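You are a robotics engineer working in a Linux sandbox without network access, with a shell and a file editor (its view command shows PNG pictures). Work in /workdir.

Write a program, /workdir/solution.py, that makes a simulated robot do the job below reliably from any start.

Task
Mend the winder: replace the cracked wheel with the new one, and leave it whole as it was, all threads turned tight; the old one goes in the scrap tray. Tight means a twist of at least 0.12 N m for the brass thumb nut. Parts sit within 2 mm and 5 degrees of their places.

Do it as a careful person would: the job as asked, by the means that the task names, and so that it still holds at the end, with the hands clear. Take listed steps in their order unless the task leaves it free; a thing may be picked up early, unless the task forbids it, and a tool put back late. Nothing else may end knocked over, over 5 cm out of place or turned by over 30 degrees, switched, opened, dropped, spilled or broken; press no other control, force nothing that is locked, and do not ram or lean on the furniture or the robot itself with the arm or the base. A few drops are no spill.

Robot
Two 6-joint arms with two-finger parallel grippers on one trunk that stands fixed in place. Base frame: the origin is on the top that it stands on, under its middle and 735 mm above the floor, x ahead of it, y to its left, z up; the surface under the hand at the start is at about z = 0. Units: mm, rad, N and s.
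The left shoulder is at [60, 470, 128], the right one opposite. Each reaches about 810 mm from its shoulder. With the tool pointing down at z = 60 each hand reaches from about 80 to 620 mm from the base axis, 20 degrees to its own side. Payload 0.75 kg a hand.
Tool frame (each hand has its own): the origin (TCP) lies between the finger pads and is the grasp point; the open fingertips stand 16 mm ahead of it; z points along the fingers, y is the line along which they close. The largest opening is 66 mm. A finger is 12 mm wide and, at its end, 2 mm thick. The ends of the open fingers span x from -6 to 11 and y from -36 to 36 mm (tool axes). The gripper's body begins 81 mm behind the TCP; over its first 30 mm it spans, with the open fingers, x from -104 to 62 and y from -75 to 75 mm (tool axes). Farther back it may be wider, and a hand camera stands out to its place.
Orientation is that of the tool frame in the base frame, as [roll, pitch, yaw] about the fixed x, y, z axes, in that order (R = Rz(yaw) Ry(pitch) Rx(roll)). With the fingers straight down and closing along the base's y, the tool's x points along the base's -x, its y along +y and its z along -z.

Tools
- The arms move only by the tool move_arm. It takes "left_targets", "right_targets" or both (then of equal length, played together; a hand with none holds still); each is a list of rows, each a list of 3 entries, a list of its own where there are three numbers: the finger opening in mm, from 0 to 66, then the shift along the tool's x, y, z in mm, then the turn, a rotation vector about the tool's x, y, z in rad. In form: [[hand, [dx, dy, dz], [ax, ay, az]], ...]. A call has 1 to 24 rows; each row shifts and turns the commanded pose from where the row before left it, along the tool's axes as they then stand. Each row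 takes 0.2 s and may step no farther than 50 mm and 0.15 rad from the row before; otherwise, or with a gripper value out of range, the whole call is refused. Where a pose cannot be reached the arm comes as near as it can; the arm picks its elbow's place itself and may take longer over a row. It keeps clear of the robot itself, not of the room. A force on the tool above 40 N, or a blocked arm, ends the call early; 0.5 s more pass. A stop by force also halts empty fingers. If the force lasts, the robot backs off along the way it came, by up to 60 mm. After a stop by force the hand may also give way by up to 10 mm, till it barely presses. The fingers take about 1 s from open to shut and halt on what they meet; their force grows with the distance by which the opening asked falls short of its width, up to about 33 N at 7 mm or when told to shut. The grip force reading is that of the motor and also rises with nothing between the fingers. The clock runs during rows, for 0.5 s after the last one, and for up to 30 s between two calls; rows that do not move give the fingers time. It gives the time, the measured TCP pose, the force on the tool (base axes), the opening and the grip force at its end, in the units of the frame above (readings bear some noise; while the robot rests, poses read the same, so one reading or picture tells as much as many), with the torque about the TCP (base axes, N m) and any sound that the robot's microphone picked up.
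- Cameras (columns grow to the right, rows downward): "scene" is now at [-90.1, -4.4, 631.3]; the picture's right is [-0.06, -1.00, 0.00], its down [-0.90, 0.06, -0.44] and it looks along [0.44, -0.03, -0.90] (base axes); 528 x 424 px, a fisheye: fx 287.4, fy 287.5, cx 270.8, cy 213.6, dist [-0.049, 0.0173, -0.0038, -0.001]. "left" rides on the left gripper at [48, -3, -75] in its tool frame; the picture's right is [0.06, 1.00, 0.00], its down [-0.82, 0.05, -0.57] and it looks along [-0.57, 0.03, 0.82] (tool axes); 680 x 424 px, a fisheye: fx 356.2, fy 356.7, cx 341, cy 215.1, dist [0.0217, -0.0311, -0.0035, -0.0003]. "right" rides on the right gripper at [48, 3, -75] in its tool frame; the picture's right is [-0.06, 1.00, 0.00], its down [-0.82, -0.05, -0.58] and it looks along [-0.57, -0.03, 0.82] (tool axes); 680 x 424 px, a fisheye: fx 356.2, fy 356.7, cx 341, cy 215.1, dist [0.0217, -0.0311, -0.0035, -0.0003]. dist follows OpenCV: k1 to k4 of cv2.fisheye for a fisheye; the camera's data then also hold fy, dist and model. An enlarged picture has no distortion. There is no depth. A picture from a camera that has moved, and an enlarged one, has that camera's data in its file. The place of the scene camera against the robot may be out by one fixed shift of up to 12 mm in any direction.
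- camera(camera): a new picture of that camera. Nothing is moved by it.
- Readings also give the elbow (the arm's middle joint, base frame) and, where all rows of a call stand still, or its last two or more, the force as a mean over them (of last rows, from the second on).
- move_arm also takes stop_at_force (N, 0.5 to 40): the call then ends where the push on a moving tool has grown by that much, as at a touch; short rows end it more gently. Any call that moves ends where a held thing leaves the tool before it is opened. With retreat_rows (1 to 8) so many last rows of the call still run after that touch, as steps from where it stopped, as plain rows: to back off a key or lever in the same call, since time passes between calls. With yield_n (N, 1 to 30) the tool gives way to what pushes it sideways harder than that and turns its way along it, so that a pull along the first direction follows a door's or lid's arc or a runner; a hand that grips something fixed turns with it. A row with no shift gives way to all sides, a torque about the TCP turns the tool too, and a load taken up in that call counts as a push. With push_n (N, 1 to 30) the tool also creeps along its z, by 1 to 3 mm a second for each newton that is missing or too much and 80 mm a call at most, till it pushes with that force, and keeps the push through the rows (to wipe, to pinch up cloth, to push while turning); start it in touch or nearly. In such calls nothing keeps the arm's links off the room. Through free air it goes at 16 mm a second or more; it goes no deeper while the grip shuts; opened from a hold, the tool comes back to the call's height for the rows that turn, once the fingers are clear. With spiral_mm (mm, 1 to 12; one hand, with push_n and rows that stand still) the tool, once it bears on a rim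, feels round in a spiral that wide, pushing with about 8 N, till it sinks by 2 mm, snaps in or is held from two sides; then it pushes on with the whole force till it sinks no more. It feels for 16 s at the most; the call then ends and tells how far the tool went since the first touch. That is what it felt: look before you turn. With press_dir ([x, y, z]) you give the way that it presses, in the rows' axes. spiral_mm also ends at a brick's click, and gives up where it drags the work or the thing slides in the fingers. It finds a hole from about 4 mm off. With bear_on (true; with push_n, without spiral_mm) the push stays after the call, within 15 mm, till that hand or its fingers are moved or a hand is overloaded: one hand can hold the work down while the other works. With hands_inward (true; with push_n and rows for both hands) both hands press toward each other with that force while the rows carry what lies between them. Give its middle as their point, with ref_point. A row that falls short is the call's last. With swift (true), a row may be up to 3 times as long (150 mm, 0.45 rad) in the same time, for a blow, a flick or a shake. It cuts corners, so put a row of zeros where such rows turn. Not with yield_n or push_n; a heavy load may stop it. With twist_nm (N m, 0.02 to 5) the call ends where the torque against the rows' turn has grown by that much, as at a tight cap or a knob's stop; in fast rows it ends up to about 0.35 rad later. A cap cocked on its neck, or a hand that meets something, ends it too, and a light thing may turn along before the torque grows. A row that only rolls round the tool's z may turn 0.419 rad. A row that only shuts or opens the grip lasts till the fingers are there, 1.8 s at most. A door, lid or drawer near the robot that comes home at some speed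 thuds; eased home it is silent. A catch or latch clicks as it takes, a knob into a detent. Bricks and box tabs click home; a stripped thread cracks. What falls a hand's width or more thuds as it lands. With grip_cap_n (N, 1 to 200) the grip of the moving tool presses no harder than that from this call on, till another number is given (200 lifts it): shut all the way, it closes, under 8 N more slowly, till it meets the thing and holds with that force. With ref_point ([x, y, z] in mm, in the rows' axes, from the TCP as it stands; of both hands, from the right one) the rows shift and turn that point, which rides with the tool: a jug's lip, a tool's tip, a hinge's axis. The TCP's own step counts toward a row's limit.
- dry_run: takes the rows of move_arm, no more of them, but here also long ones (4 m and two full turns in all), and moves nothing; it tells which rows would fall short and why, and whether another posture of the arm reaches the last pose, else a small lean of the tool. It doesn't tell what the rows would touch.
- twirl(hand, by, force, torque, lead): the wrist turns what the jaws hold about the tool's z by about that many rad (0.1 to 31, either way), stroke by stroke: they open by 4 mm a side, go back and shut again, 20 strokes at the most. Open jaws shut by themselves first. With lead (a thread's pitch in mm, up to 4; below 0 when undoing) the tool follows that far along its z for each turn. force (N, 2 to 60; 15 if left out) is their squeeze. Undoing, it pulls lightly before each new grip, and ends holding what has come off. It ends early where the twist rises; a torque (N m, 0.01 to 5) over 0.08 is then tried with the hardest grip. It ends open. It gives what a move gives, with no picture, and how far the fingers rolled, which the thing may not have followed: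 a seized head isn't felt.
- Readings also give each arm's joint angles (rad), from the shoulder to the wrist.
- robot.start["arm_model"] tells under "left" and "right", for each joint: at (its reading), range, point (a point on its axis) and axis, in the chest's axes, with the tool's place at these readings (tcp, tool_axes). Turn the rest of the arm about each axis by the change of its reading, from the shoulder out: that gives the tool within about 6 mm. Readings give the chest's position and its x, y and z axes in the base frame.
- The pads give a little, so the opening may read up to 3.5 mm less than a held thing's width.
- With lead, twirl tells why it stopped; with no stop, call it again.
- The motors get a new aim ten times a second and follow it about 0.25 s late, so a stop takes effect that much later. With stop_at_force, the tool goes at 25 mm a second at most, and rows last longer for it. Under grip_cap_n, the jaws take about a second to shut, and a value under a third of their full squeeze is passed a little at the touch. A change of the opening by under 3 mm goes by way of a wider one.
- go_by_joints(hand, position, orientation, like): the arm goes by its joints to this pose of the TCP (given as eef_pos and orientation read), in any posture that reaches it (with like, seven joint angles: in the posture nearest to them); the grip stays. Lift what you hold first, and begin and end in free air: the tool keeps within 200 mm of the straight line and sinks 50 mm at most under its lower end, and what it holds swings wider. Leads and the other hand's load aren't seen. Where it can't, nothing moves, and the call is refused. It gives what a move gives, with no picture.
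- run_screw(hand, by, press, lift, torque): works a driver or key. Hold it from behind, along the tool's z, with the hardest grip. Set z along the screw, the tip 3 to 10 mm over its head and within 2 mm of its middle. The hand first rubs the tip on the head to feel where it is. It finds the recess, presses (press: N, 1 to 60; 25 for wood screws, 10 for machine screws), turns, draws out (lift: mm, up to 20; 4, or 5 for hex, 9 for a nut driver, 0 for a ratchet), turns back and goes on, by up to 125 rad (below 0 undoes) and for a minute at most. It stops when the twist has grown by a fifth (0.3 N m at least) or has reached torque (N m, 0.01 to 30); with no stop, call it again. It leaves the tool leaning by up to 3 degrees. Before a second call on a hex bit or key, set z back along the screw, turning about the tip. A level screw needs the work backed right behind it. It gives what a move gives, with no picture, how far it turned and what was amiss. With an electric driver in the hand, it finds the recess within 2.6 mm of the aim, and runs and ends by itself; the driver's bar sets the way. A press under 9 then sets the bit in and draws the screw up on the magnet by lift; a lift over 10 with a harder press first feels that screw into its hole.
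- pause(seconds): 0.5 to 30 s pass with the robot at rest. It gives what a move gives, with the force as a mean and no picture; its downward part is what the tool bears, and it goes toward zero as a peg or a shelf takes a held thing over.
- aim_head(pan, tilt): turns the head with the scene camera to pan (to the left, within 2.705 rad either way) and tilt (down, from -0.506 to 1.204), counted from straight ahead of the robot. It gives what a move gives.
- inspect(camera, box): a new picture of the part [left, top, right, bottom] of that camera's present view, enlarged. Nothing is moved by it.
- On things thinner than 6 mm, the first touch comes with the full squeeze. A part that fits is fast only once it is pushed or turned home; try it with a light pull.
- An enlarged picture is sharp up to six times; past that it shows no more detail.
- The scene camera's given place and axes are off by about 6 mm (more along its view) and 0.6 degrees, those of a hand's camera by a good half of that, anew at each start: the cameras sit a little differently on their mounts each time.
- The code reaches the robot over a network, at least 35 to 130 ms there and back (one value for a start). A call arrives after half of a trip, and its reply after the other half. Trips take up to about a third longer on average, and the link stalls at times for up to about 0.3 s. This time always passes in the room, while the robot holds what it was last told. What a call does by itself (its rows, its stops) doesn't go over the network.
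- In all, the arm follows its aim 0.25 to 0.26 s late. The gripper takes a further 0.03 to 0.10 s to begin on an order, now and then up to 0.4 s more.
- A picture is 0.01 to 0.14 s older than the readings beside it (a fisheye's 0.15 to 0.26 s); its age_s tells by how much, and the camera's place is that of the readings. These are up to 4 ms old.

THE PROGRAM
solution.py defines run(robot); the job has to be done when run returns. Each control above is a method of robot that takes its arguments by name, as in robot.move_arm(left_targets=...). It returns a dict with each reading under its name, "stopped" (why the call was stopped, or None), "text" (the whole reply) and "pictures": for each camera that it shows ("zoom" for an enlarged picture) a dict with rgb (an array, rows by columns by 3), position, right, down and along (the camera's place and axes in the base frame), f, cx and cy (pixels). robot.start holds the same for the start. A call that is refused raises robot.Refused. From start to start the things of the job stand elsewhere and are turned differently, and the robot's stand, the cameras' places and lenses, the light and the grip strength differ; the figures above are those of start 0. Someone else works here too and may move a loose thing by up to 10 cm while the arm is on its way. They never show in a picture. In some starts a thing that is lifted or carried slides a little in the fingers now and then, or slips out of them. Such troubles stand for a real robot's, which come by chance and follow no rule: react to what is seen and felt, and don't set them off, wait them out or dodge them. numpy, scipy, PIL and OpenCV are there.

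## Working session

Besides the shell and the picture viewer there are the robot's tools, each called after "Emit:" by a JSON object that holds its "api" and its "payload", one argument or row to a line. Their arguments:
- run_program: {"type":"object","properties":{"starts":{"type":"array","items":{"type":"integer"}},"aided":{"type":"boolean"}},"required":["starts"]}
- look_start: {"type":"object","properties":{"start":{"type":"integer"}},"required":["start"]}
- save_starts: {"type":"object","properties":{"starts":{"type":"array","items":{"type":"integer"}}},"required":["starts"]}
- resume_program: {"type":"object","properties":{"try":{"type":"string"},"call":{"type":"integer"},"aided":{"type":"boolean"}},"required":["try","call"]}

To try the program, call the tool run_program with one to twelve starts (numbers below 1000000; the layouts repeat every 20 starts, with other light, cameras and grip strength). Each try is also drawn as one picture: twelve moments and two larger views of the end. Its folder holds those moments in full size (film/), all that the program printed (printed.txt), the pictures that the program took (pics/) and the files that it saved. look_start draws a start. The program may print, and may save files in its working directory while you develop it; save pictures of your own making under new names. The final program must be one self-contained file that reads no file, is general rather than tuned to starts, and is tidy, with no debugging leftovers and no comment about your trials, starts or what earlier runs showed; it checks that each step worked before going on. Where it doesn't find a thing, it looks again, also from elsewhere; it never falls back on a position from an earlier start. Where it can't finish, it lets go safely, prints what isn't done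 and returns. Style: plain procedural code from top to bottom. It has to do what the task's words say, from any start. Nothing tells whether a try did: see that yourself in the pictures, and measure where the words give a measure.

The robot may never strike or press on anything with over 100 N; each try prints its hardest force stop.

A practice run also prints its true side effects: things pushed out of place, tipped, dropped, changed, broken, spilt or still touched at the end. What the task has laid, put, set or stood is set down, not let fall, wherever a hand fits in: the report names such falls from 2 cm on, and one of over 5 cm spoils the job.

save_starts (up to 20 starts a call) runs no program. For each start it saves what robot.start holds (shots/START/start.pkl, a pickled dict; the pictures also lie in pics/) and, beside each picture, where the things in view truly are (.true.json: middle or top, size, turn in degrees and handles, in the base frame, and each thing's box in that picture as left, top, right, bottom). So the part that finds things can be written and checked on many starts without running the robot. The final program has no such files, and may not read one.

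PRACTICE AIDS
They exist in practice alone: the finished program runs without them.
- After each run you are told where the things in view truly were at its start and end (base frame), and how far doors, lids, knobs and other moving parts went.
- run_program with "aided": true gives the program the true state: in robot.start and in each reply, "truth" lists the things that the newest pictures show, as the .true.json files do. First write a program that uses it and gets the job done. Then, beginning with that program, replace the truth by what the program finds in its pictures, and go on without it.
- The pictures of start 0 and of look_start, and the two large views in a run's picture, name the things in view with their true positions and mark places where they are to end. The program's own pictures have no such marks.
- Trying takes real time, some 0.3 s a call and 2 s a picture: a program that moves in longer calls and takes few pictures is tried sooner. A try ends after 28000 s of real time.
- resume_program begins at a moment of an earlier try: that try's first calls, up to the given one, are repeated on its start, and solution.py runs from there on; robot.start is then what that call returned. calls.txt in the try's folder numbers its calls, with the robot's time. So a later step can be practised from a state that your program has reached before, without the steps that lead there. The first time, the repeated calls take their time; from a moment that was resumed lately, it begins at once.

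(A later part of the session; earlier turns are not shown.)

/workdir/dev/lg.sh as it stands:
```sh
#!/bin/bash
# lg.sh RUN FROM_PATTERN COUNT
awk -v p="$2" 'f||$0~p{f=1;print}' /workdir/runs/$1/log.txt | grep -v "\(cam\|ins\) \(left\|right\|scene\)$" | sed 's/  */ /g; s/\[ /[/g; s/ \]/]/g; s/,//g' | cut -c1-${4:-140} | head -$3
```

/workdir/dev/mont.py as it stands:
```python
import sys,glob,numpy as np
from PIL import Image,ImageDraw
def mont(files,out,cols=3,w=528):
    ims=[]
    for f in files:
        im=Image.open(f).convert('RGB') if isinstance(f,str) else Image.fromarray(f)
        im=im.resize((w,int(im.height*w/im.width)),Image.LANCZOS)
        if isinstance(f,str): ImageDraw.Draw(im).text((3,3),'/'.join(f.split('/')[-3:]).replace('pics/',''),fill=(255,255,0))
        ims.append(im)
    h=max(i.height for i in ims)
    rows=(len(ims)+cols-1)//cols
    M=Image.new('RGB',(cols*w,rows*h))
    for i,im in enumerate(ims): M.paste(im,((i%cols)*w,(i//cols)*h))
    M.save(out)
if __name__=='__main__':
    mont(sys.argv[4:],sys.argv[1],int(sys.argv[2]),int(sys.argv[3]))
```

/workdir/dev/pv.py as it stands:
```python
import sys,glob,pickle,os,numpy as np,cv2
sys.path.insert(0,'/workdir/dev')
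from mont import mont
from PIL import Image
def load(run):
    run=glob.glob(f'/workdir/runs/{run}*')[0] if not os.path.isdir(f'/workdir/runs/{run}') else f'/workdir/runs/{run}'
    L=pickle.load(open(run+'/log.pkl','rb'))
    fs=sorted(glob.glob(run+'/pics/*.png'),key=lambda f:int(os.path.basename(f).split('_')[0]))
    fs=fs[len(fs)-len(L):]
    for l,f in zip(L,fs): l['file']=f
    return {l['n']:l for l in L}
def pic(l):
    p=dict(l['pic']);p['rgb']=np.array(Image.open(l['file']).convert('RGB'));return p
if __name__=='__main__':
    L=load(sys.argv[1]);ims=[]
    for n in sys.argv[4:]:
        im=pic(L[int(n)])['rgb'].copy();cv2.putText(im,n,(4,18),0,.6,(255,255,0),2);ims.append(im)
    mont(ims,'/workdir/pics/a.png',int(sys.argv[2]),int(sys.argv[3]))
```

```bash
cd /workdir; grep -h "^lies\|^search" runs/014_start{19,7}/log.txt | head -16| cut -c1-150; echo; dev/lg.sh 014_start10 'STEP take_nut_off 0' 400 150 | grep -B9 -A4 "bench(" | head -60
```

```text
lies brass thumb nut [0. 0.]
lies brass thumb nut [0.79 0.12]
lies brass thumb nut [0.79 0.11]
search brass thumb nut 0.75 [242. -16.  72.] [0.79 0.11]
search brass thumb nut 0.04 [302. -18.  18.] [0.23 0.19]
search brass thumb nut 0.74 [244. -14.  72.] [0.77 0.11]
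search brass thumb nut 0.02 [306. -14.  18.] [0.23 0.16]
search brass thumb nut 0.78 [238. -16.  72.] [0.76 0.09]
search brass thumb nut 0.03 [298. -14.  18.] [0.19 0.17]
search brass thumb nut 0.83 [230. -20.  72.] [0.81 0.89] [233.47 -16.6   71.86] [1.21 1.08]
lies brass thumb nut [0.4  0.05]
lies brass thumb nut [0. 0.]
lies brass thumb nut [0. 0.]
search brass thumb nut 0.51 [214.  42.  72.] [0.39 0.01]
search brass thumb nut 0.10 [246.  66.  18.] [0.31 0.12]
search brass thumb nut 0.46 [218.  44.  72.] [0.42 0.29]

 #50 45.70 1r g40 [-0.2 -1. -4.8] R [298.1 -36.5 94.0] F [-1.6 -0.3 -0.3] Tz -0.03 w 40.10 0.00 
 loc 195 0.1/2 tcp [-0.4 -0.1 96.1] tilt [0.1 0.3] yaw 9 jump [-0. 0.1 0.2]
see bra [0.77 1.] [-0.37 -0.4 73.81] [0.11 -0.06]
 #53 47.40 1r g16 [0. 0. 0.] R [297.9 -36.4 94.0] F [-2.6 -3.1 0.7] Tz 0.07 w 24.50 28.10 
 #54 49.20 6r g16 [-1.9 -0.4 -14.6] R [296.7 -38.5 94.2] F [-2.3 -4.1 -11.6] Tz -0.03 w 24.50 28.90 
 #55 51.10 6r g16 [-3.1 -0.8 -15.7] R [297.2 -37.8 102.9] F [-1.1 -3.2 -13.8] Tz -0.04 w 24.50 28.10 
 #56 53.30 8r g16 [-2.9 -1. -22.4] R [298.5 -35.7 118.6] F [-0.8 -0.2 -14.7] Tz -0.01 w 24.50 28.00 
 #57 54.60 3r g16 [-0.9 -0.6 -13.7] R [299.3 -34.4 131.7] F [1.4 0.1 -15.2] Tz -0.01 w 24.50 27.70 
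 #58 56.30 5r g16 [-55.2 1.2 9.4] R [323.5 17.9 155.0] F [-4.9 -7.7 -1.5] Tz -0.08 w 16.00 0.10 
 #59 cam right bench(328 7 51 -116 0) brass(323 15 81 -116 0) cracked(324 15 66 -116 0)
 LOC FAIL 2 6.0/30 tcp [-58.2 -14.2 157.1] tilt [-2. -1.] yaw 27 jump [0. 0. 0.]
held [0.3 0.33]
FORCED OPEN
 #61 58.20 2r g38 [0. 0. 0.] R [323.5 18.4 154.9] F [-2.2 -4.7 -0.9] Tz -0.04 w 38.10 0.10 
--
 #139 140.70 1r g40 [1.5 0.2 0.] L [326.7 20.9 95.8] F [-2.6 3.0 -1.8] Tz 0.02 w 39.80 0.10 
 #140 141.50 1r g40 [0.6 1.3 0.] L [328.4 17.8 95.6] F [4.6 -7.0 1.5] Tz -0.01 w 39.80 0.00 
 #141 142.40 1r g40 [-2.2 -1.5 -0.] L [327.1 20.4 95.9] F [2.5 -4.1 -0.3] Tz -0.01 w 39.80 0.10 
 #142 143.20 1r g40 [0.6 0.9 0.] L [326.7 21.1 96.2] F [-0.4 2.1 -1.9] Tz -0.03 w 39.80 0.00 
 #143 144.10 1r g40 [1.3 1.3 0.] L [327.2 19.2 96.1] F [-1.4 2.4 -1.7] Tz 0.05 w 39.80 0.10 
 #144 145.10 1r g16 [0. 0. 0.] L [328.8 19.1 96.0] F [3.1 -4.3 0.3] Tz 0.06 w 24.10 27.30 
 #145 148.40 13r g16 [0. 0. 0.] L [327.4 18.2 96.7] F [0.4 -1.9 0.5] Tz -0.10 w 24.10 27.30 
 #146 149.40 1r g40 [0. 0. 0.] L [327.3 18.4 96.8] F [-1.8 2.9 -1.0] Tz -0.08 w 40.10 0.00 
 #147 152.70 13r g40 [0. 0. 0.] L [327.5 18.2 97.6] F [0.9 -0.8 -0.1] Tz 0.05 w 40.10 0.10 
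 #148 cam left bench(328 6 51 -116 0) brass(324 15 83 8 0)
 loc 196 0.1/2 tcp [1.1 -0.2 98.1] tilt [0.4 0.2] yaw 94 jump [-0.3 0.4 -0.1]
see bra [0.84 0.98] [0.2 -0.59 76.35] [-0.28 -0.08]
 #150 154.60 4r g40 [-2.4 -0.1 10.1] L [328.4 19.4 96.2] F [0.9 -0.2 2.0] Tz -0.05 w 40.10 0.00 
 #151 155.50 1r g40 [-0.4 0.3 -3.6] L [326.9 19.5 95.6] F [-1.2 0.2 0.7] Tz 0.09 w 40.10 0.10 
 loc 191 0.1/2 tcp [0.4 -1.3 96.] tilt [0.2 -0.1] yaw 92 jump [-0.1 -0.2 -0.]
see bra [0.83 0.99] [0.14 -0.3 76.24] [-0.27 -0.01]
 #154 157.00 1r g16 [0. 0. 0.] L [326.2 19.8 95.4] F [-2.7 4.9 0.8] Tz -0.06 w 24.80 28.60 
 #155 160.20 13r g16 [0. 0. 0.] L [328.3 20.9 96.1] F [-0.3 0.6 4.0] Tz -0.09 w 24.80 28.60 
 #156 161.30 1r g40 [0. 0. 0.] L [327.3 20.5 95.9] F [-1.5 3.6 0.7] Tz -0.06 w 39.80 0.00 
 #157 164.50 13r g40 [0. 0. 0.] L [327.3 20.6 93.8] F [-1.9 3.8 -0.6] Tz 0.06 w 39.80 0.10 
 #158 cam left bench(328 7 51 -116 0) brass(324 15 84 -66 0)
 loc 194 0.1/2 tcp [-0.8 -1.4 94.4] tilt [0.2 -0.3] yaw 95 jump [0.1 0. 0.2]
see bra [0.84 0.98] [0.04 -0.26 77.19] [-0.25 -0.06]
 #160 165.90 1r g40 [1.3 1.6 -2.2] L [327.9 20.0 96.6] F [-4.7 8.0 -1.5] Tz 0.07 w 39.80 0.00 
 #161 166.90 2r g40 [-0.9 -0.9 4.4] L [328.5 18.6 95.5] F [0.8 -0.6 0.4] Tz -0.06 w 39.80 0.10 
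--
 #166 170.10 1r g40 [0.6 -1.7 -0.] L [326.7 20.7 95.1] F [-0.7 2.9 -0.2] Tz -0.05 w 39.80 0.10 
 #167 170.90 1r g40 [1.1 1.2 -0.] L [327.8 18.9 93.8] F [2.4 -3.5 1.0] Tz -0.03 w 39.80 0.00 
 #168 171.80 1r g40 [-1.2 -0.2 0.] L [326.8 20.3 93.6] F [0.0 1.9 0.3] Tz -0.07 w 39.80 0.10 
 #169 172.60 1r g40 [1. 0.6 -0.] L [326.6 20.6 93.6] F [-2.1 4.9 -1.3] Tz -0.03 w 39.80 0.00 
 #170 173.50 1r g40 [1.1 0.6 -0.] L [326.9 19.8 93.6] F [-3.7 6.1 -0.3] Tz -0.05 w 39.80 0.00 
 #171 174.50 1r g16 [0. 0. 0.] L [328.1 19.4 93.6] F [1.0 -0.9 1.9] Tz -0.05 w 24.10 27.60 
 #172 177.70 13r g16 [0. 0. 0.] L [327.7 19.1 94.1] F [2.6 -3.2 4.9] Tz -0.09 w 24.10 27.20 
 #173 178.80 1r g40 [0. 0. 0.] L [327.0 18.7 94.2] F [0.0 0.5 0.1] Tz -0.07 w 40.50 0.10 
 #174 182.00 13r g40 [0. 0. 0.] L [327.9 18.0 92.7] F [1.8 -1.5 1.0] Tz 0.08 w 40.50 0.10 
 #175 cam left bench(328 6 51 -116 0) brass(324 15 84 -142 0) cracked(324 14 66 -116 0)
 loc 189 0.1/2 tcp [1.4 0.3 93.3] tilt [0.2 0.4] yaw 95 jump [-0. -0.1 0.2]
see bra [0.85 0.98] [0.82 0.08 78.] [-0.18 0.18]
 #177 183.30 1r g40 [-0.6 -0.4 0.8] L [326.7 19.8 92.8] F [-3.1 4.3 0.0] Tz 0.07 w 40.50 0.10 
 #178 184.40 2r g40 [1.1 0.2 -4.9] L [325.7 19.5 97.5] F [-4.7 9.4 -1.0] Tz -0.09 w 40.50 0.10 
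--
see bra [0.86 0.99] [0.04 -1.07 78.79] [-0.01 -0.06]
 #189 197.10 3r g40 [-0.3 1.2 -8.5] L [327.8 19.3 94.6] F [5.4 -9.3 -0.2] Tz 0.05 w 39.80 0.10 
 #190 197.90 1r g40 [0.7 0.6 -3.2] L [327.2 19.6 94.9] F [2.1 -2.0 -2.0] Tz -0.07 w 39.80 0.10 
 loc 190 0.1/2 tcp [0.3 -0.8 95.3] tilt [0.1 0.] yaw 92 jump [0.6 -0.6 -0.]
```

```bash
cd /workdir && dev/lg.sh 014_start16 '^held' 400 150 | grep "STEP\|brass(\|^lies\|^search\|^held\|^see\|stopped\|plan" | head -50
```

```text
held [0.83 0.99] [0.99 0.26 17.96] [-0.35 -0.16]
 #158 168.50 24r g16 [-10.1 41. 0.2] L [351.0 104.5 140.8] F [-0.5 1.6 -0.5] Tz -0.03 w 16.40 0.10 stopped in row 19 (left hand): the held thing left 
 #163 cam scene brass(322 125 61 109 172) cracked(361 69 66 -97 0)
STEP take_nut_off 1
lies brass thumb nut [0.06 0.]
lies brass thumb nut [0. 0.]
lies brass thumb nut [0. 0.]
search brass thumb nut 0.30 [316. 130. 72.] [0.32 0.]
search brass thumb nut 0.21 [348. 158. 18.] [0.39 0.]
search brass thumb nut 0.31 [316. 128. 72.] [0.33 0.13]
search brass thumb nut 0.11 [350. 158. 18.] [0.33 0.16]
search brass thumb nut 0.36 [306. 134. 72.] [0.34 0.24]
search brass thumb nut 0.00 [348. 334. 18.] [0. 0.]
search brass thumb nut 0.12 [368. 106. 72.] [0.12 0.]
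search brass thumb nut 0.00 [466. 106. 18.] [0. 0.]
search brass thumb nut 0.35 [352. 120. 72.] [0.38 0.38]
search brass thumb nut 0.08 [394. 62. 18.] [0.31 0.26]
search brass thumb nut 0.23 [370. 230. 18.] [0.24 0.27]
search brass thumb nut 0.17 [362. 172. 72.] [0.18 0.31]
search brass thumb nut 0.70 [368. 166. 72.] [0.73 0.44]
search brass thumb nut 0.69 [388. 242. 18.] [0.69 0.31]
STEP take_nut_off 2
lies brass thumb nut [0.06 0.]
lies brass thumb nut [0. 0.]
lies brass thumb nut [0. 0.]
search brass thumb nut 0.34 [314. 128. 72.] [0.34 0.17]
search brass thumb nut 0.17 [346. 160. 18.] [0.39 0.17]
search brass thumb nut 0.31 [316. 128. 72.] [0.34 0.]
search brass thumb nut 0.05 [358. 158. 18.] [0.35 0.24]
search brass thumb nut 0.36 [308. 134. 72.] [0.3 0.19]
search brass thumb nut 0.00 [346. 274. 18.] [0. 0.]
search brass thumb nut 0.07 [368. 104. 72.] [0.08 0.]
search brass thumb nut 0.00 [466. 106. 18.] [0. 0.]
search brass thumb nut 0.36 [352. 120. 72.] [0.39 0.32]
search brass thumb nut 0.08 [392. 58. 18.] [0.29 0.31]
search brass thumb nut 0.19 [410. 206. 18.] [0.2 0.21]
search brass thumb nut 0.14 [376. 148. 72.] [0.15 0.]
search brass thumb nut 0.70 [390. 242. 18.] [0.7 0.23]
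search brass thumb nut 0.67 [368. 166. 72.] [0.7 0.49]
STEP take_nut_off 3
lies brass thumb nut [0.06 0.]
lies brass thumb nut [0. 0.]
lies brass thumb nut [0. 0.]
search brass thumb nut 0.34 [314. 128. 72.] [0.33 0.17]
search brass thumb nut 0.16 [346. 160. 18.] [0.37 0.19]
search brass thumb nut 0.29 [316. 128. 72.] [0.34 0.]
search brass thumb nut 0.09 [350. 158. 18.] [0.35 0.21]
search brass thumb nut 0.37 [310. 132. 72.] [0.31 0.23]
search brass thumb nut 0.00 [354. 268. 18.] [0. 0.]
search brass thumb nut 0.11 [368. 106. 72.] [0.12 0.]
```

```bash
cd /workdir && dev/lg.sh 014_start16 '#150 ' 16 250; grep "ins \(scene\|left\)" runs/014_start16/log.txt | awk '{printf "%s%s ",$1,substr($3,1,1)}' | cut -c180-330; python dev/pv.py 014_start16 3 450 164 165 166
```

```text
 #150 156.20 13r g16 [0. 0. 0.] L [361.8 69.5 96.6] F [0.3 1.4 2.1] Tz -0.05 w 24.80 26.50 
 #151 158.40 8r g16 [0.4 -1. -12.3] L [361.2 69.9 99.0] F [-0.1 0.8 -3.8] Tz -0.04 w 24.80 26.90 
 #152 cam left brass(360 69 89 30 0)
 loc 136 0.1/2 tcp [-1.1 -0.5 100.7] tilt [-0.3 -0.2] yaw 5 jump [0.9 0.6 0.2]
held [0.83 0.99] [0.99 0.26 17.96] [-0.35 -0.16]
 #154 159.80 2r g16 [-0.2 -0.1 -6.4] L [361.0 70.3 103.9] F [-0.9 1.0 -4.5] Tz -0.03 w 24.80 26.40 
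 #155 161.50 5r g16 [0.2 -0.4 -10.5] L [362.3 68.1 114.8] F [4.3 -6.1 -1.5] Tz -0.04 w 24.80 27.00 
 #156 163.30 6r g16 [-1.9 0.8 -15.] L [360.1 71.3 127.0] F [-0.2 -0.6 -3.7] Tz -0.05 w 24.80 26.90 
 #157 164.10 1r g16 [-0.1 -0. -5.3] L [359.6 71.4 130.7] F [0.2 -0.4 -3.5] Tz -0.10 w 24.80 26.50 
 #158 168.50 24r g16 [-10.1 41. 0.2] L [351.0 104.5 140.8] F [-0.5 1.6 -0.5] Tz -0.03 w 16.40 0.10 stopped in row 19 (left hand): the held thing left the tool; the commanded pose is now the measured one {'stopped in row 19 (left hand)': 'the held thi
FORCED OPEN
 #159 169.90 2r g38 [0. 0. 0.] L [351.0 104.4 140.8] F [-0.4 1.1 -0.2] Tz -0.08 w 38.50 0.00 
 #160 172.50 10r g66 [175.4 123.6 -71.6] L [236.4 283.7 219.6] F [1.7 -3.9 2.7] Tz 0.06 w 66.10 0.00 
 #161 173.30 1r g66 [0. 0. 0.] L [235.9 284.5 219.1] F [3.4 -3.7 2.8] Tz 0.06 w 66.10 0.10 
 #162 174.70 aim_head R {'pan': 0.0 'tilt': 1.1} [227.8 -303.9 221.2] F [0.2 0.3 -1.3] Tz -0.01 w 66.10 0.10 
 #163 cam scene brass(322 125 61 109 172) cracked(361 69 66 -97 0)
6s #169s #170s #171s #174s #175s #180l #181l #199s #200s #201s #204s #205s #206s #209s #210s #215l #216l #230s #231s #232s #235s #236s #237s #240s #241
```

View /workdir/pics/a.png

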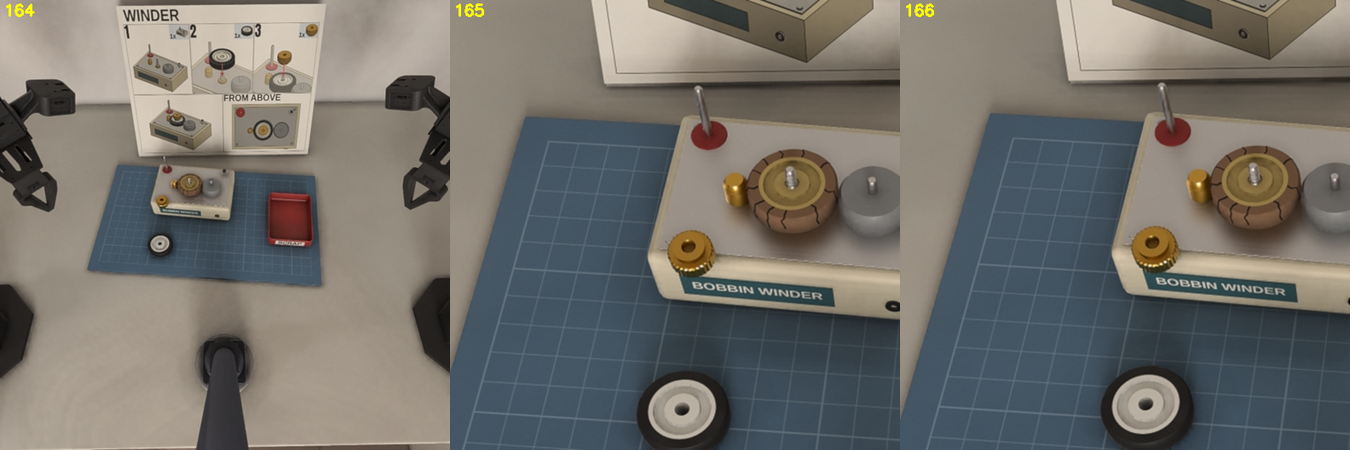

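```bash
cd /workdir && ls && ls src dev runs && wc -l src/*.py && cat src/a_geom.py
```

```text
dev
pics
runs
shots
solution.py
src
start0
dev:
ba.py
bf.py
dbg.py
e1.py
e2.py
e3.py
e4.py
lg.sh
lib0.py
mk.sh
mont.py
off.py
plot.py
pv.py
v0.py
v1.py
x1.py
x2.py
x3.py
xl.py

runs:
002_start1
003_start0
004_start0
005_start0
006_start0
006_start1
007_start19
007_start5
008_start0
009_start5
010_start5
011_start5
012_start16
012_start3
012_start5
013_start0
013_start10
013_start14
013_start16
013_start19
013_start5
014_start10
014_start16
014_start19
014_start2
014_start7
014_start8

src:
a_geom.py
b_arm.py
c_vis.py
d_job.py
   99 src/a_geom.py
  164 src/b_arm.py
  268 src/c_vis.py
  487 src/d_job.py
 1018 total
"""Mend the bobbin winder: nut off, cracked wheel to the scrap tray, new wheel on, nut tight.

Lengths are in mm and angles in rad. Poses are 4 x 4 matrices. The winder's frame has its origin
on the table under the spindle, x toward the grey drum and y toward the spool pin.
"""
import cv2
import numpy as np
from numpy.linalg import inv, norm
from scipy.ndimage import gaussian_filter1d
from scipy.spatial.transform import Rotation

# The things of the job. A part's frame lies in the middle of its underside.
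MAT_TOP, PLATE_TOP, TRAY_FLOOR, TRAY_RIM = 6.0, 55.0, 10.0, 30.0
BODY_X, BODY_Y, BODY_TOP, BODY_ROUNDING = (-80.0, 90.0), (-47.0, 63.0), 53.7, 4.5
FELT_CENTRE, FELT_RADIUS = (-59.0, 44.0, 56.1), 10.8
POSTS = ((-34, 0, 7, 75), (47, 0, 20, 75), (47, 0, 4, 86), (-59, 44, 4, 96), (71, 44, 7, 68))  # x, y, radius, top
SPINDLE_TIP, THREAD_START = 86.0, 79.7
TRAY_X, TRAY_Y = (-46.0, 46.0), (-60.0, 60.0)
PART_HEIGHT = 14.0
# "edges" are the circles on a part's top: the radius, and what shows inside and outside of it.
OLD_WHEEL = {"name": "cracked wheel", "radius": 26.0, "seat": 59.7, "pad": 4.0, "edges": [(19.0, "yellow", "brown")]}
NEW_WHEEL = {"name": "new wheel", "radius": 26.0, "seat": 59.7, "pad": 4.0, "edges": [(19.0, "pale", "dark")]}
NUT = {"name": "brass thumb nut", "radius": 13.0, "seat": 73.7, "pad": 0.5,
       "edges": [(3.2, "rough", "smooth"), (12.0, "smooth", "rough")]}

# The robot.
FINGER_REACH = 16.0
WRIST_LENGTH = 200.0
WRIST_RANGE = 595.0
JOINTS = [0, 1, 3, 4, 5, 6]
JOINT_SLACK = np.array([0.0045, 0.013, 0.005, 0.002, 0.001, 0.004])

# The way of working.
UP = np.array([0.0, 0.0, 1.0])
BENCH = np.array([270.0, 0.0, 0.0])  # the middle of what both arms reach
NUT_REST = (-60.0, -20.0, PLATE_TOP)  # a bare spot on the winder's plate
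CLEAR_HEIGHT = 135.0
SWING = 2.5  # the wrist's turn to either side in one stroke
TWIST_WANTED, TWIST_LEAST = 0.20, 0.15  # N m beyond the wrist's own friction
ATTEMPTS = 5


# ---------------------------------------------------------------- geometry

def turn(vector):
    return cv2.Rodrigues(np.asarray(vector, float))[0]


def turn_vector(matrix):
    return Rotation.from_matrix(matrix).as_rotvec()


def frame(position, axes=np.eye(3)):
    pose = np.eye(4)
    pose[:3, :3], pose[:3, 3] = axes, position
    return pose


def apply(pose, points):
    return np.asarray(points, float) @ pose[:3, :3].T + pose[:3, 3]


def raised(pose, height):
    return frame(UP * height) @ pose


def difference(goal, pose):
    """Shift and turn, in base axes, that take pose to goal."""
    return np.r_[goal[:3, 3] - pose[:3, 3], turn_vector(goal[:3, :3] @ pose[:3, :3].T)]


def displaced(pose, change):
    return frame(pose[:3, 3] + change[:3], turn(change[3:]) @ pose[:3, :3])


def pointing_down(yaw, lean=0.0):
    """Tool axes with the camera toward yaw and the wrist leaning that way."""
    return turn(UP * yaw) @ np.diag([1.0, -1.0, -1.0]) @ turn([0, -lean, 0])


def yaw_of(pose):
    return np.arctan2(pose[1, 0], pose[0, 0])


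def wrapped(angle):
    return (angle + np.pi) % (2 * np.pi) - np.pi


def ramp(value, zero, one):
    return np.clip((value - zero) / (one - zero), 0, 1)


def outside_box(x, y, x_range, y_range):
    """Distance from a rectangle, below zero inside it."""
    across = np.maximum(x_range[0] - x, x - x_range[1])
    along = np.maximum(y_range[0] - y, y - y_range[1])
    return np.hypot(np.maximum(across, 0), np.maximum(along, 0)) + np.minimum(np.maximum(across, along), 0)
```

```bash
cd /workdir && cat src/b_arm.py
```

```text
# ---------------------------------------------------------------- arms

def make_arm(robot, side):
    model = robot.start["arm_model"][side]
    sign = 1 if side == "left" else -1
    chest = np.array(robot.start["chest position"])
    axes = np.array(model["axis"])[JOINTS]
    camera_axes = turn([0, 0, -0.0598 * sign]) @ turn([0, -0.6125, 0]) @ turn([0, 0, np.pi / 2])
    arm = {
        "robot": robot, "side": side, "sign": sign, "grip": 66.0,
        "axes": axes / norm(axes, axis=1)[:, None],
        "points": np.array(model["point"])[JOINTS] + chest,
        "zero": np.array(model["at"])[JOINTS],
        "range": np.array(model["range"])[JOINTS],
        "tool": frame(model["tcp"] + chest, turn(turn_vector(np.array(model["tool_axes"]).T))),
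        "mount": frame([48.0, -2.85 * sign, -74.6], camera_axes),
        "located": False, "idle twists": [], "shift": np.zeros(3), "offsets": np.zeros(6), "windup": np.zeros(6),
    }
    note_reading(arm, robot.start)
    arm["aim"] = arm["read"]
    return arm


def forward(arm, angles):
    """Tool pose and Jacobian at these joint angles."""
    pose, axes, points = np.eye(4), [], []
    for axis, point, angle in zip(arm["axes"], arm["points"], angles - arm["zero"]):
        axes.append(pose[:3, :3] @ axis)
        points.append(apply(pose, point))
        swing = turn(axis * angle)
        pose = pose @ frame(point - swing @ point, swing)
    pose = pose @ arm["tool"]
    return pose, np.hstack([np.cross(axes, pose[:3, 3] - points), axes]).T


def inverse(arm, goal, angles):
    weight = np.array([1, 1, 1, WRIST_LENGTH, WRIST_LENGTH, WRIST_LENGTH])
    for _ in range(30):
        pose, jacobian = forward(arm, angles)
        jacobian = jacobian * weight[:, None]
        step = np.linalg.solve(jacobian.T @ jacobian + 10 * np.eye(6),
                               jacobian.T @ (difference(goal, pose) * weight))
        angles = angles + step / max(1, abs(step).max() / 0.4)
        if abs(step).max() < 1e-4:
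            break
    return angles


def note_reading(arm, reply):
    side = arm["side"]
    arm["reply"] = reply
    arm["read"] = frame(reply[side + "_eef_pos"],
                        Rotation.from_euler("xyz", reply[side + "_orientation"]).as_matrix())
    arm["angles"] = inverse(arm, arm["read"], np.array(reply[side + "_joint angles"])[JOINTS])
    arm["width"] = reply[side + "_gripper_width"]


def tool_pose(arm):
    """Where the tool is, given the errors that the hand camera has measured."""
    return frame(arm["shift"]) @ forward(arm, arm["angles"] + arm["offsets"])[0]


def note_tool_pose(arm, tool):
    """Explain a measured tool pose by a level shift of the arm and by offsets of its joints."""
    wrist = -UP * WRIST_LENGTH
    arm["shift"] = (apply(tool, wrist) - apply(arm["read"], wrist)) * [1, 1, 0]
    arm["offsets"] = inverse(arm, frame(-arm["shift"]) @ tool, arm["angles"] + arm["offsets"]) - arm["angles"]


def shoulder(arm):
    return arm["points"][1] + arm["shift"]


def easy_yaw(arm, point):
    """The tool's yaw over this point with the wrist in the middle of its range."""
    way = shoulder(arm) - point
    return np.arctan2(way[1], way[0])


def overreach(arm, pose):
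    """By how much, along the level, the pose is too far from the shoulder."""
    way = apply(pose, -UP * WRIST_LENGTH) - shoulder(arm)
    return norm(way[:2]) - np.sqrt(WRIST_RANGE ** 2 - way[2] ** 2)


def send(arm, aims, **options):
    """Play the aims as rows; True if nothing stopped them."""
    for first in range(0, len(aims), 24):
        rows = []
        for aim in aims[first:first + 24]:
            step = np.round(inv(arm["aim"]) @ aim, 9)
            rows.append([float(arm["grip"]), step[:3, 3].tolist(), turn_vector(step[:3, :3]).tolist()])
            arm["aim"] = aim
        note_reading(arm, arm["robot"].move_arm(**{arm["side"] + "_targets": rows}, **options))
        if arm["reply"]["stopped"]:
            arm["aim"] = arm["read"]
            return False
    return True


def set_grip(arm, opening, rows=2, **options):
    arm["grip"] = opening
    send(arm, [arm["aim"]] * rows, **options)


def eased(start, change, stride):
    """Aims along a straight line, slow at both ends."""
    count = int(1.5 * max(norm(change[:3]) / stride, norm(change[3:]) / 0.14)) + 1 + (norm(change[:3]) > 10)
    share = np.arange(1, count + 1) / count
    return [displaced(start, change * s) for s in share ** 2 * (3 - 2 * share)]


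def move_joints(arm, change, stride=40.0, **options):
    """Move the joints by this much, winding each one up against its friction as needed."""
    moving = abs(change) > 0.0012
    wanted = np.where(moving, 0.75 * np.sign(change) * JOINT_SLACK,
                      np.clip(arm["windup"], -0.3 * JOINT_SLACK, 0.3 * JOINT_SLACK))
    order = change + wanted - arm["windup"]
    before = arm["angles"]
    step = difference(forward(arm, before + order)[0], arm["read"])
    if norm(step[3:]) > 1.5 and step[3:] @ forward(arm, before)[1][3:] @ order < 0:
        step[3:] *= 1 - 2 * np.pi / norm(step[3:])
    done = send(arm, eased(arm["aim"], step, stride), **options)
    moved = arm["angles"] - before
    slid = ramp(abs(moved), 0.001, 0.005)
    kept = np.clip(arm["windup"] + order - moved, -JOINT_SLACK, JOINT_SLACK)
    arm["windup"] = slid * 0.9 * np.sign(moved) * JOINT_SLACK + (1 - slid) * 0.8 * kept
    return done


def move_to(arm, goal, stride=40.0, **options):
    """Go to the goal, or as near as the arm reaches."""
    back = turn(UP * easy_yaw(arm, apply(goal, -UP * WRIST_LENGTH)))[:, 0] * max(overreach(arm, goal), 0)
    now = arm["angles"] + arm["offsets"]
    return move_joints(arm, inverse(arm, frame(back - arm["shift"]) @ goal, now) - now, stride, **options)


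def nudge(arm, shift):
    """Shift the fingertips sideways with the two wrist joints, which have little friction."""
    jacobian = forward(arm, arm["angles"] + arm["offsets"])[1]
    change = np.zeros(6)
    change[3:5] = np.linalg.solve(jacobian[:2, 3:5], shift[:2])
    move_joints(arm, change)


def settle(arm, goal, across=0.6, height=1.3):
    """Correct the pose till it is this near to the goal."""
    for _ in range(14):
        miss = difference(goal, tool_pose(arm))
        if abs(miss[2]) > height or norm(miss[:2]) > max(across, 3.0) or norm(miss[3:]) > 0.025:
            move_to(arm, goal, 6.0)
        elif norm(miss[:2]) > across:
            nudge(arm, miss)
        else:
            return True
    return False


def roll(arm, angle, step=0.4, **options):
    """Turn the hand about its own axis, anticlockwise seen from above."""
    angles = np.linspace(0, angle, int(abs(angle) / step) + 2)[1:]
    return send(arm, [arm["aim"] @ frame(np.zeros(3), turn(-UP * each)) for each in angles], **options)
```

```bash
cd /workdir && cat src/c_vis.py
```

```text
# ---------------------------------------------------------------- pictures

def to_pixels(picture, points):
    """Pixels of points that are given in the camera's frame."""
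    radius = np.maximum(np.hypot(points[..., 0], points[..., 1]), 1e-9)
    if "dist" in picture:
        angle = np.arctan2(radius, points[..., 2])
        scale = angle * np.polyval([*picture["dist"][::-1], 1], np.minimum(angle, 1.35) ** 2) / radius
    else:
        scale = 1 / np.maximum(points[..., 2], 1e-3)
    return points[..., :2] * scale[..., None] * picture["focal"] + picture["centre"]


def to_rays(picture, pixels):
    flat = (np.asarray(pixels, float) - picture["centre"]) / picture["focal"]
    radius = np.maximum(norm(flat, axis=-1, keepdims=True), 1e-9)
    angle = np.arctan(radius)
    if "dist" in picture:
        for _ in range(10):
            angle = radius / np.polyval([*picture["dist"][::-1], 1], np.minimum(angle, 1.35) ** 2)
    return np.concatenate([flat / radius * np.sin(angle), np.cos(angle)], -1)


def on_level(picture, camera, pixels, height):
    rays = to_rays(picture, pixels) @ camera[:3, :3].T
    return camera[:3, 3] + rays * (height - camera[2, 3]) / np.minimum(rays[..., 2:], -1e-3)


def sample(image, pixels):
    return cv2.remap(image, np.clip(pixels, -9, 9999).astype(np.float32), None, cv2.INTER_LINEAR)


def prepared(picture, grey=None):
    """The picture with a map, from 0 to 1, of each colour of the job; the colour cast is taken out."""
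    picture = dict(picture)
    smooth = cv2.GaussianBlur(picture["rgb"].astype(np.float32), (0, 0), 0.8)
    logs = np.log(smooth + 3)
    a, b, light = logs[..., 0] - logs[..., 1], logs[..., 1] - logs[..., 2], logs.mean(2)
    if grey is None:
        chroma = np.dstack([a, b])[::3, ::3][(abs(light - 4.9) < 0.6)[::3, ::3]]
        grey = np.array([0.06, 0.10], np.float32)
        for radius in (0.2, 0.12, 0.08, 0.06):
            near = chroma[norm(chroma - grey, axis=1) < radius]
            if len(near) > 30:
                grey = np.median(near, axis=0)
    a, b = a - grey[0], b - grey[1]
    blue = ramp(-a - b, 0.15, 0.32)
    red = ramp(a - 0.6 * abs(b), 0.25, 0.5)
    yellow = ramp(b - a, 0.08, 0.25) * ramp(b, 0.2, 0.3)
    axes = np.array([picture["right"], picture["down"], picture["along"]]).T
    picture.update(
        focal=np.array([picture["f"], picture.get("fy", picture["f"])]),
        centre=np.array([picture["cx"], picture["cy"]]),
        camera=frame(picture["position"], turn(turn_vector(axes))),
        grey=grey, tones=np.sqrt(smooth), light=light, blue=blue, red=red, yellow=yellow,
        brass=ramp(b, 0.55, 0.8) * ramp(a, 0.75, 0.55),
        dim=ramp(np.percentile(light, 80) - light, 0.3, 0.6) * (1 - blue) * (1 - red),
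        brown=ramp(a, 0.08, 0.15) * ramp(b - a, 0.22, 0.08) * (1 - red),
        dark=ramp(light, 4.35, 4.05) * (1 - blue) * (1 - red) * (1 - yellow),
        pale=ramp(light, 4.05, 4.35) * (1 - blue) * (1 - red) * ramp(b, 0.45, 0.3),
        ground=np.maximum(blue, red))
    picture["bench"] = np.maximum(blue, picture["pale"])
    for colour in ("dark", "dim", "brass", "red", "bench"):
        picture["not " + colour] = 1 - picture[colour]
    return picture


def take_picture(robot, camera):
    return dict(prepared(robot.camera(camera=camera)["pictures"][camera]), robot=robot, source=camera)


def enlarged(picture, point, half):
    """A new picture of half so many pixels round this point of the camera's frame, and its camera in that frame."""
    middle = np.clip(to_pixels(picture, point), half, np.subtract(picture["rgb"].shape[1::-1], half)).astype(int)
    reply = picture["robot"].inspect(camera=picture["source"], box=np.r_[middle - half, middle + half].tolist())
    zoom = prepared(reply["pictures"]["zoom"], picture["grey"])
    return zoom, inv(picture["camera"]) @ zoom["camera"]


# ---------------------------------------------------------------- finding things by their colours
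# A pattern gives, for places x, y in a thing's frame, the colours and the regions that should show them.

def winder_pattern(x, y):
    edge = outside_box(x, y, BODY_X, BODY_Y)
    felt = np.hypot(x - FELT_CENTRE[0], y - FELT_CENTRE[1]) / FELT_RADIUS
    return [("pale", (-12 < edge) & (edge < -2)), ("ground", (2 < edge) & (edge < 12)),
            ("red", felt < 0.9), ("pale", (1.2 < felt) & (felt < 1.6))]


def tray_pattern(x, y):
    edge = outside_box(x, y, TRAY_X, TRAY_Y)
    return [("red", edge < 0), ("not bench", (-8 < edge) & (edge < 0)), ("not red", (1 < edge) & (edge < 8))]


def part_pattern(part):
    def pattern(x, y):
        radius = np.hypot(x, y)
        if part is NUT:
            return [("brass", (6 < radius) & (radius < 13)), ("not brass", (13 < radius) & (radius < 21))]
        rim, hub, tyre = part["edges"][0]
        return [(hub, (12 < radius) & (radius < rim - 1)), (tyre, (rim + 1 < radius) & (radius < 26)),
                ("not dark", (31 < radius) & (radius < 36))]
    return pattern


def match(picture, camera, pattern, size, centre, reach, cell, yaws=(0.0,), allowed=None):
    """The pose within reach of centre, at its height, where the pattern fits best, and how well (0 to 1)."""
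    def square(half):
        steps = np.arange(-round(half / cell), round(half / cell) + 1) * cell
        return np.stack(np.meshgrid(steps, steps, 0.0, indexing="ij"), -1)[:, :, 0]

    area, patch = centre + square(reach + size), square(size)
    pixels = to_pixels(picture, apply(inv(camera), area))
    views = {colour: sample(picture[colour], pixels) for colour, _ in pattern(np.zeros(1), np.zeros(1))}
    places = area[len(patch) // 2:-(len(patch) // 2), len(patch) // 2:-(len(patch) // 2)]
    best, pose = -1.0, None
    for yaw in yaws:
        x, y, _ = np.moveaxis(patch @ turn(UP * yaw), 2, 0)
        score = allowed(places) if allowed else 1.0
        for colour, region in pattern(x, y):
            score = score * cv2.matchTemplate(views[colour], np.float32(region / region.sum()), cv2.TM_CCORR)
        if score.max() > best:
            best, pose = score.max(), frame(places.reshape(-1, 3)[score.argmax()], turn(UP * yaw))
    return pose, best


# ---------------------------------------------------------------- fitting outlines
# An outline is (points, tangents, colour inside, colour outside); it runs anticlockwise seen from above.

def circle(radius, centre, count=40):
    angle = np.arange(count) * 2 * np.pi / count
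    spokes = np.c_[np.cos(angle), np.sin(angle), np.zeros(count)]
    return centre + radius * spokes, np.cross(UP, spokes)


def find_edges(picture, view, outline, reach):
    """Search across the outline for its edge: the pixels, the normals and where one was found."""
    points, tangents, inner, outer = outline
    pixels = to_pixels(picture, apply(view, points))
    along = to_pixels(picture, apply(view, points + 0.1 * tangents)) - pixels
    normals = along[:, ::-1] * [-1, 1] / np.maximum(norm(along, axis=1), 1e-9)[:, None]
    steps = np.arange(-reach - 4, reach + 4.1, 0.5)
    lines = pixels[:, None] + steps[:, None] * normals[:, None]
    slope = norm(gaussian_filter1d(sample(picture["tones"], lines), 1.2, axis=1, order=1), axis=2)[:, 6:-6]
    if "smooth" in (inner, outer):
        way = 1 if inner == "smooth" else -1
        rough = np.maximum.accumulate(slope[:, ::way] > 5 * np.median(slope[:, ::way][:, :8]), axis=1)
        fitting = (rough & (rough.cumsum(1) < 7))[:, ::way]
    else:
        fitting = np.minimum(gaussian_filter1d(sample(picture[inner], lines), 1.5, axis=1)[:, :-12],
                             gaussian_filter1d(sample(picture[outer], lines), 1.5, axis=1)[:, 12:])
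    steps = steps[6:-6]
    merit = (fitting > 0.4) * fitting * slope * (1 - 0.4 * abs(steps) / (reach + 1))
    row = np.arange(len(points))
    best = np.clip(merit.argmax(1), 3, len(steps) - 4)
    best += slope[row[:, None], best[:, None] + np.arange(-2, 3)].argmax(1) - 2
    before, peak, after = (slope[row, best + k] for k in (-1, 0, 1))
    fraction = np.clip(0.5 * (before - after) / np.minimum(before - 2 * peak + after, -1e-6), -1, 1)
    return pixels + (steps[best] + 0.5 * fraction)[:, None] * normals, normals, merit.max(1) > 0


def fit_outlines(picture, guess, outlines, spread, pivot, reaches, grain=0.6):
    """Adjust a thing's pose in the camera's frame till its outlines lie on the picture's edges.

    spread is how far off the guess may be (shift, and turn about pivot, in the thing's axes).
    Returns the pose, which outline points fit, and the spread that remains.
    """
    points = np.vstack([outline[0] for outline in outlines])
    prior = np.diag(1 / np.square(spread))
    change = np.zeros(6)

    def view(change):
        return guess @ frame(pivot + change[:3], turn(change[3:])) @ frame(-np.asarray(pivot))

    def misses(change):
        return ((to_pixels(picture, apply(view(change), points)) - edges) * normals).sum(1)

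    for reach in reaches:
        matches = [find_edges(picture, view(change), outline, reach) for outline in outlines]
        edges, normals, found = (np.concatenate(part) for part in zip(*matches))
        for scale in np.geomspace(reach, max(grain, reach / 15), 5):
            miss = misses(change)
            jacobian = np.stack([misses(change + unit * 1e-4) - miss for unit in np.eye(6)], 1) / 1e-4
            weight = found / (1 + (miss / scale) ** 2) ** 2 / max(scale, 1) ** 2
            normal_matrix = jacobian.T @ (jacobian * weight[:, None]) + prior
            change = change - np.linalg.solve(normal_matrix, jacobian.T @ (weight * miss) + prior @ change)
    return view(change), found & (abs(misses(change)) < 2 * grain), np.sqrt(np.diag(inv(normal_matrix)))


def finger_outlines(opening):
    """The fingers' edges as the hand camera sees them, in the tool's frame."""
    edges = (((9.6, 0, 16.07), (-1, 0, 0), np.linspace(2.5, 9.3, 8), 1),
             ((-1.26, 0, 16.07), (-0.168, 0, -1), np.linspace(2, 50, 16), 1),
             ((9.6, -2.05, 16.07), (0.237, 0.309, -1), np.linspace(3, 30, 14), -1))
    outlines = []
    for sign in (1, -1):
        for corner, way, distances, sense in edges:
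            points = (np.add(corner, [0, opening / 2, 0]) + distances[:, None] * way) * [1, sign, 1]
            tangents = np.tile(np.multiply(way, [1, sign, 1]) * sense * sign, (len(points), 1))
            outlines.append((points, tangents, "dim", "not dim"))
    return outlines


def fit_mount(picture, mount, opening):
    """Where the hand camera sits, from the open fingers in its picture, and how well they fit (0 to 1)."""
    best = mount, 0.0
    for depth in (0, 7, -7, 14, -14):
        view, fits, _ = fit_outlines(picture, frame(UP * depth) @ inv(mount), finger_outlines(opening),
                                     [4, 4, 4, 0.005, 0.005, 0.005], mount[:3, 3], (30, 15, 7, 4))
        if fits.mean() > best[1]:
            best = inv(view), fits.mean()
    return best


def winder_outlines(eye):
    """The red felt disc and those rounded top edges that stand against the mat, seen from eye."""
    outlines = [(*circle(FELT_RADIUS, FELT_CENTRE, 20), "red", "pale")]
    (x0, x1), (y0, y1) = BODY_X, BODY_Y
    corners = np.array([[x, y, BODY_TOP - BODY_ROUNDING] for x, y in ((x0, y0), (x1, y0), (x1, y1), (x0, y1))])
    for start, end in zip(corners, np.roll(corners, -1, axis=0)):
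        along = (end - start) / norm(end - start)
        out = np.cross(along, UP)
        sight = eye - (start - BODY_ROUNDING * out)
        if sight @ out < BODY_ROUNDING:
            angle = np.arctan2(sight[2], sight @ out) - np.arccos(BODY_ROUNDING / np.hypot(sight[2], sight @ out))
            graze = BODY_ROUNDING * ((np.cos(angle) - 1) * out + np.sin(angle) * UP)
            points = start + graze + np.arange(9, norm(end - start) - 9, 3.0)[:, None] * along
            outlines.append((points, np.tile(along, (len(points), 1)), "pale", "ground"))
    return outlines


def fit_winder(picture, view, doubt, wheel=None):
    """The winder's pose in the camera's frame, from a guess that is this many mm off, or None."""
    reach = np.clip(picture["f"] * 1.5 * doubt / norm(apply(view, UP * PLATE_TOP)), 12, 45)
    for reaches in (np.geomspace(reach, 8, 3), (6, 3)):
        outlines = winder_outlines(inv(view)[:3, 3]) + (part_outlines(wheel, wheel["seat"]) if wheel else [])
        view, fits, left = fit_outlines(picture, view, outlines, [doubt] * 3 + [doubt / 200] * 3, UP * 80, reaches)
    picture["fit"] = fits.sum(), left
    return view if fits.sum() >= 60 and left[:3].max() < 1.0 and left[3:5].max() < 0.012 else None


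def part_outlines(part, level=0.0):
    return [(*circle(radius, UP * (level + PART_HEIGHT), 151), *sides) for radius, *sides in part["edges"]]


def fit_part(picture, camera, part, guess, reach, spread):
    """The pose of a part that is within reach of the guess, in the frame of the camera's pose, or None."""
    view = inv(camera) @ guess
    height = 9.0 if part is NUT else PART_HEIGHT
    spot, score = match(picture, inv(view), part_pattern(part), 37, UP * height, reach, 1.0)
    view = view @ raised(spot, -height)
    original = picture
    original["part fit"] = score, 0
    if score < 0.15:
        return None
    if part is NUT or picture["source"] == "scene":
        picture, lens = enlarged(picture, apply(view, UP * PART_HEIGHT), picture["rgb"].shape[1] // 11)
        camera, view = camera @ lens, inv(lens) @ view
    scale = picture["f"] / norm(view[:3, 3])
    if part is NUT:
        reaches, grain = scale * np.array([2.5, 1.5, 1.0]), max(0.25 * scale, 0.6)
    else:
        reaches, grain = np.geomspace(5 * scale, 3, 4), 0.6
    view, fits, _ = fit_outlines(picture, view, part_outlines(part), spread, UP * PART_HEIGHT / 2, reaches, grain)
    original["part fit"] = score, fits.mean()
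    return camera @ view if fits.mean() > 0.55 else None
```

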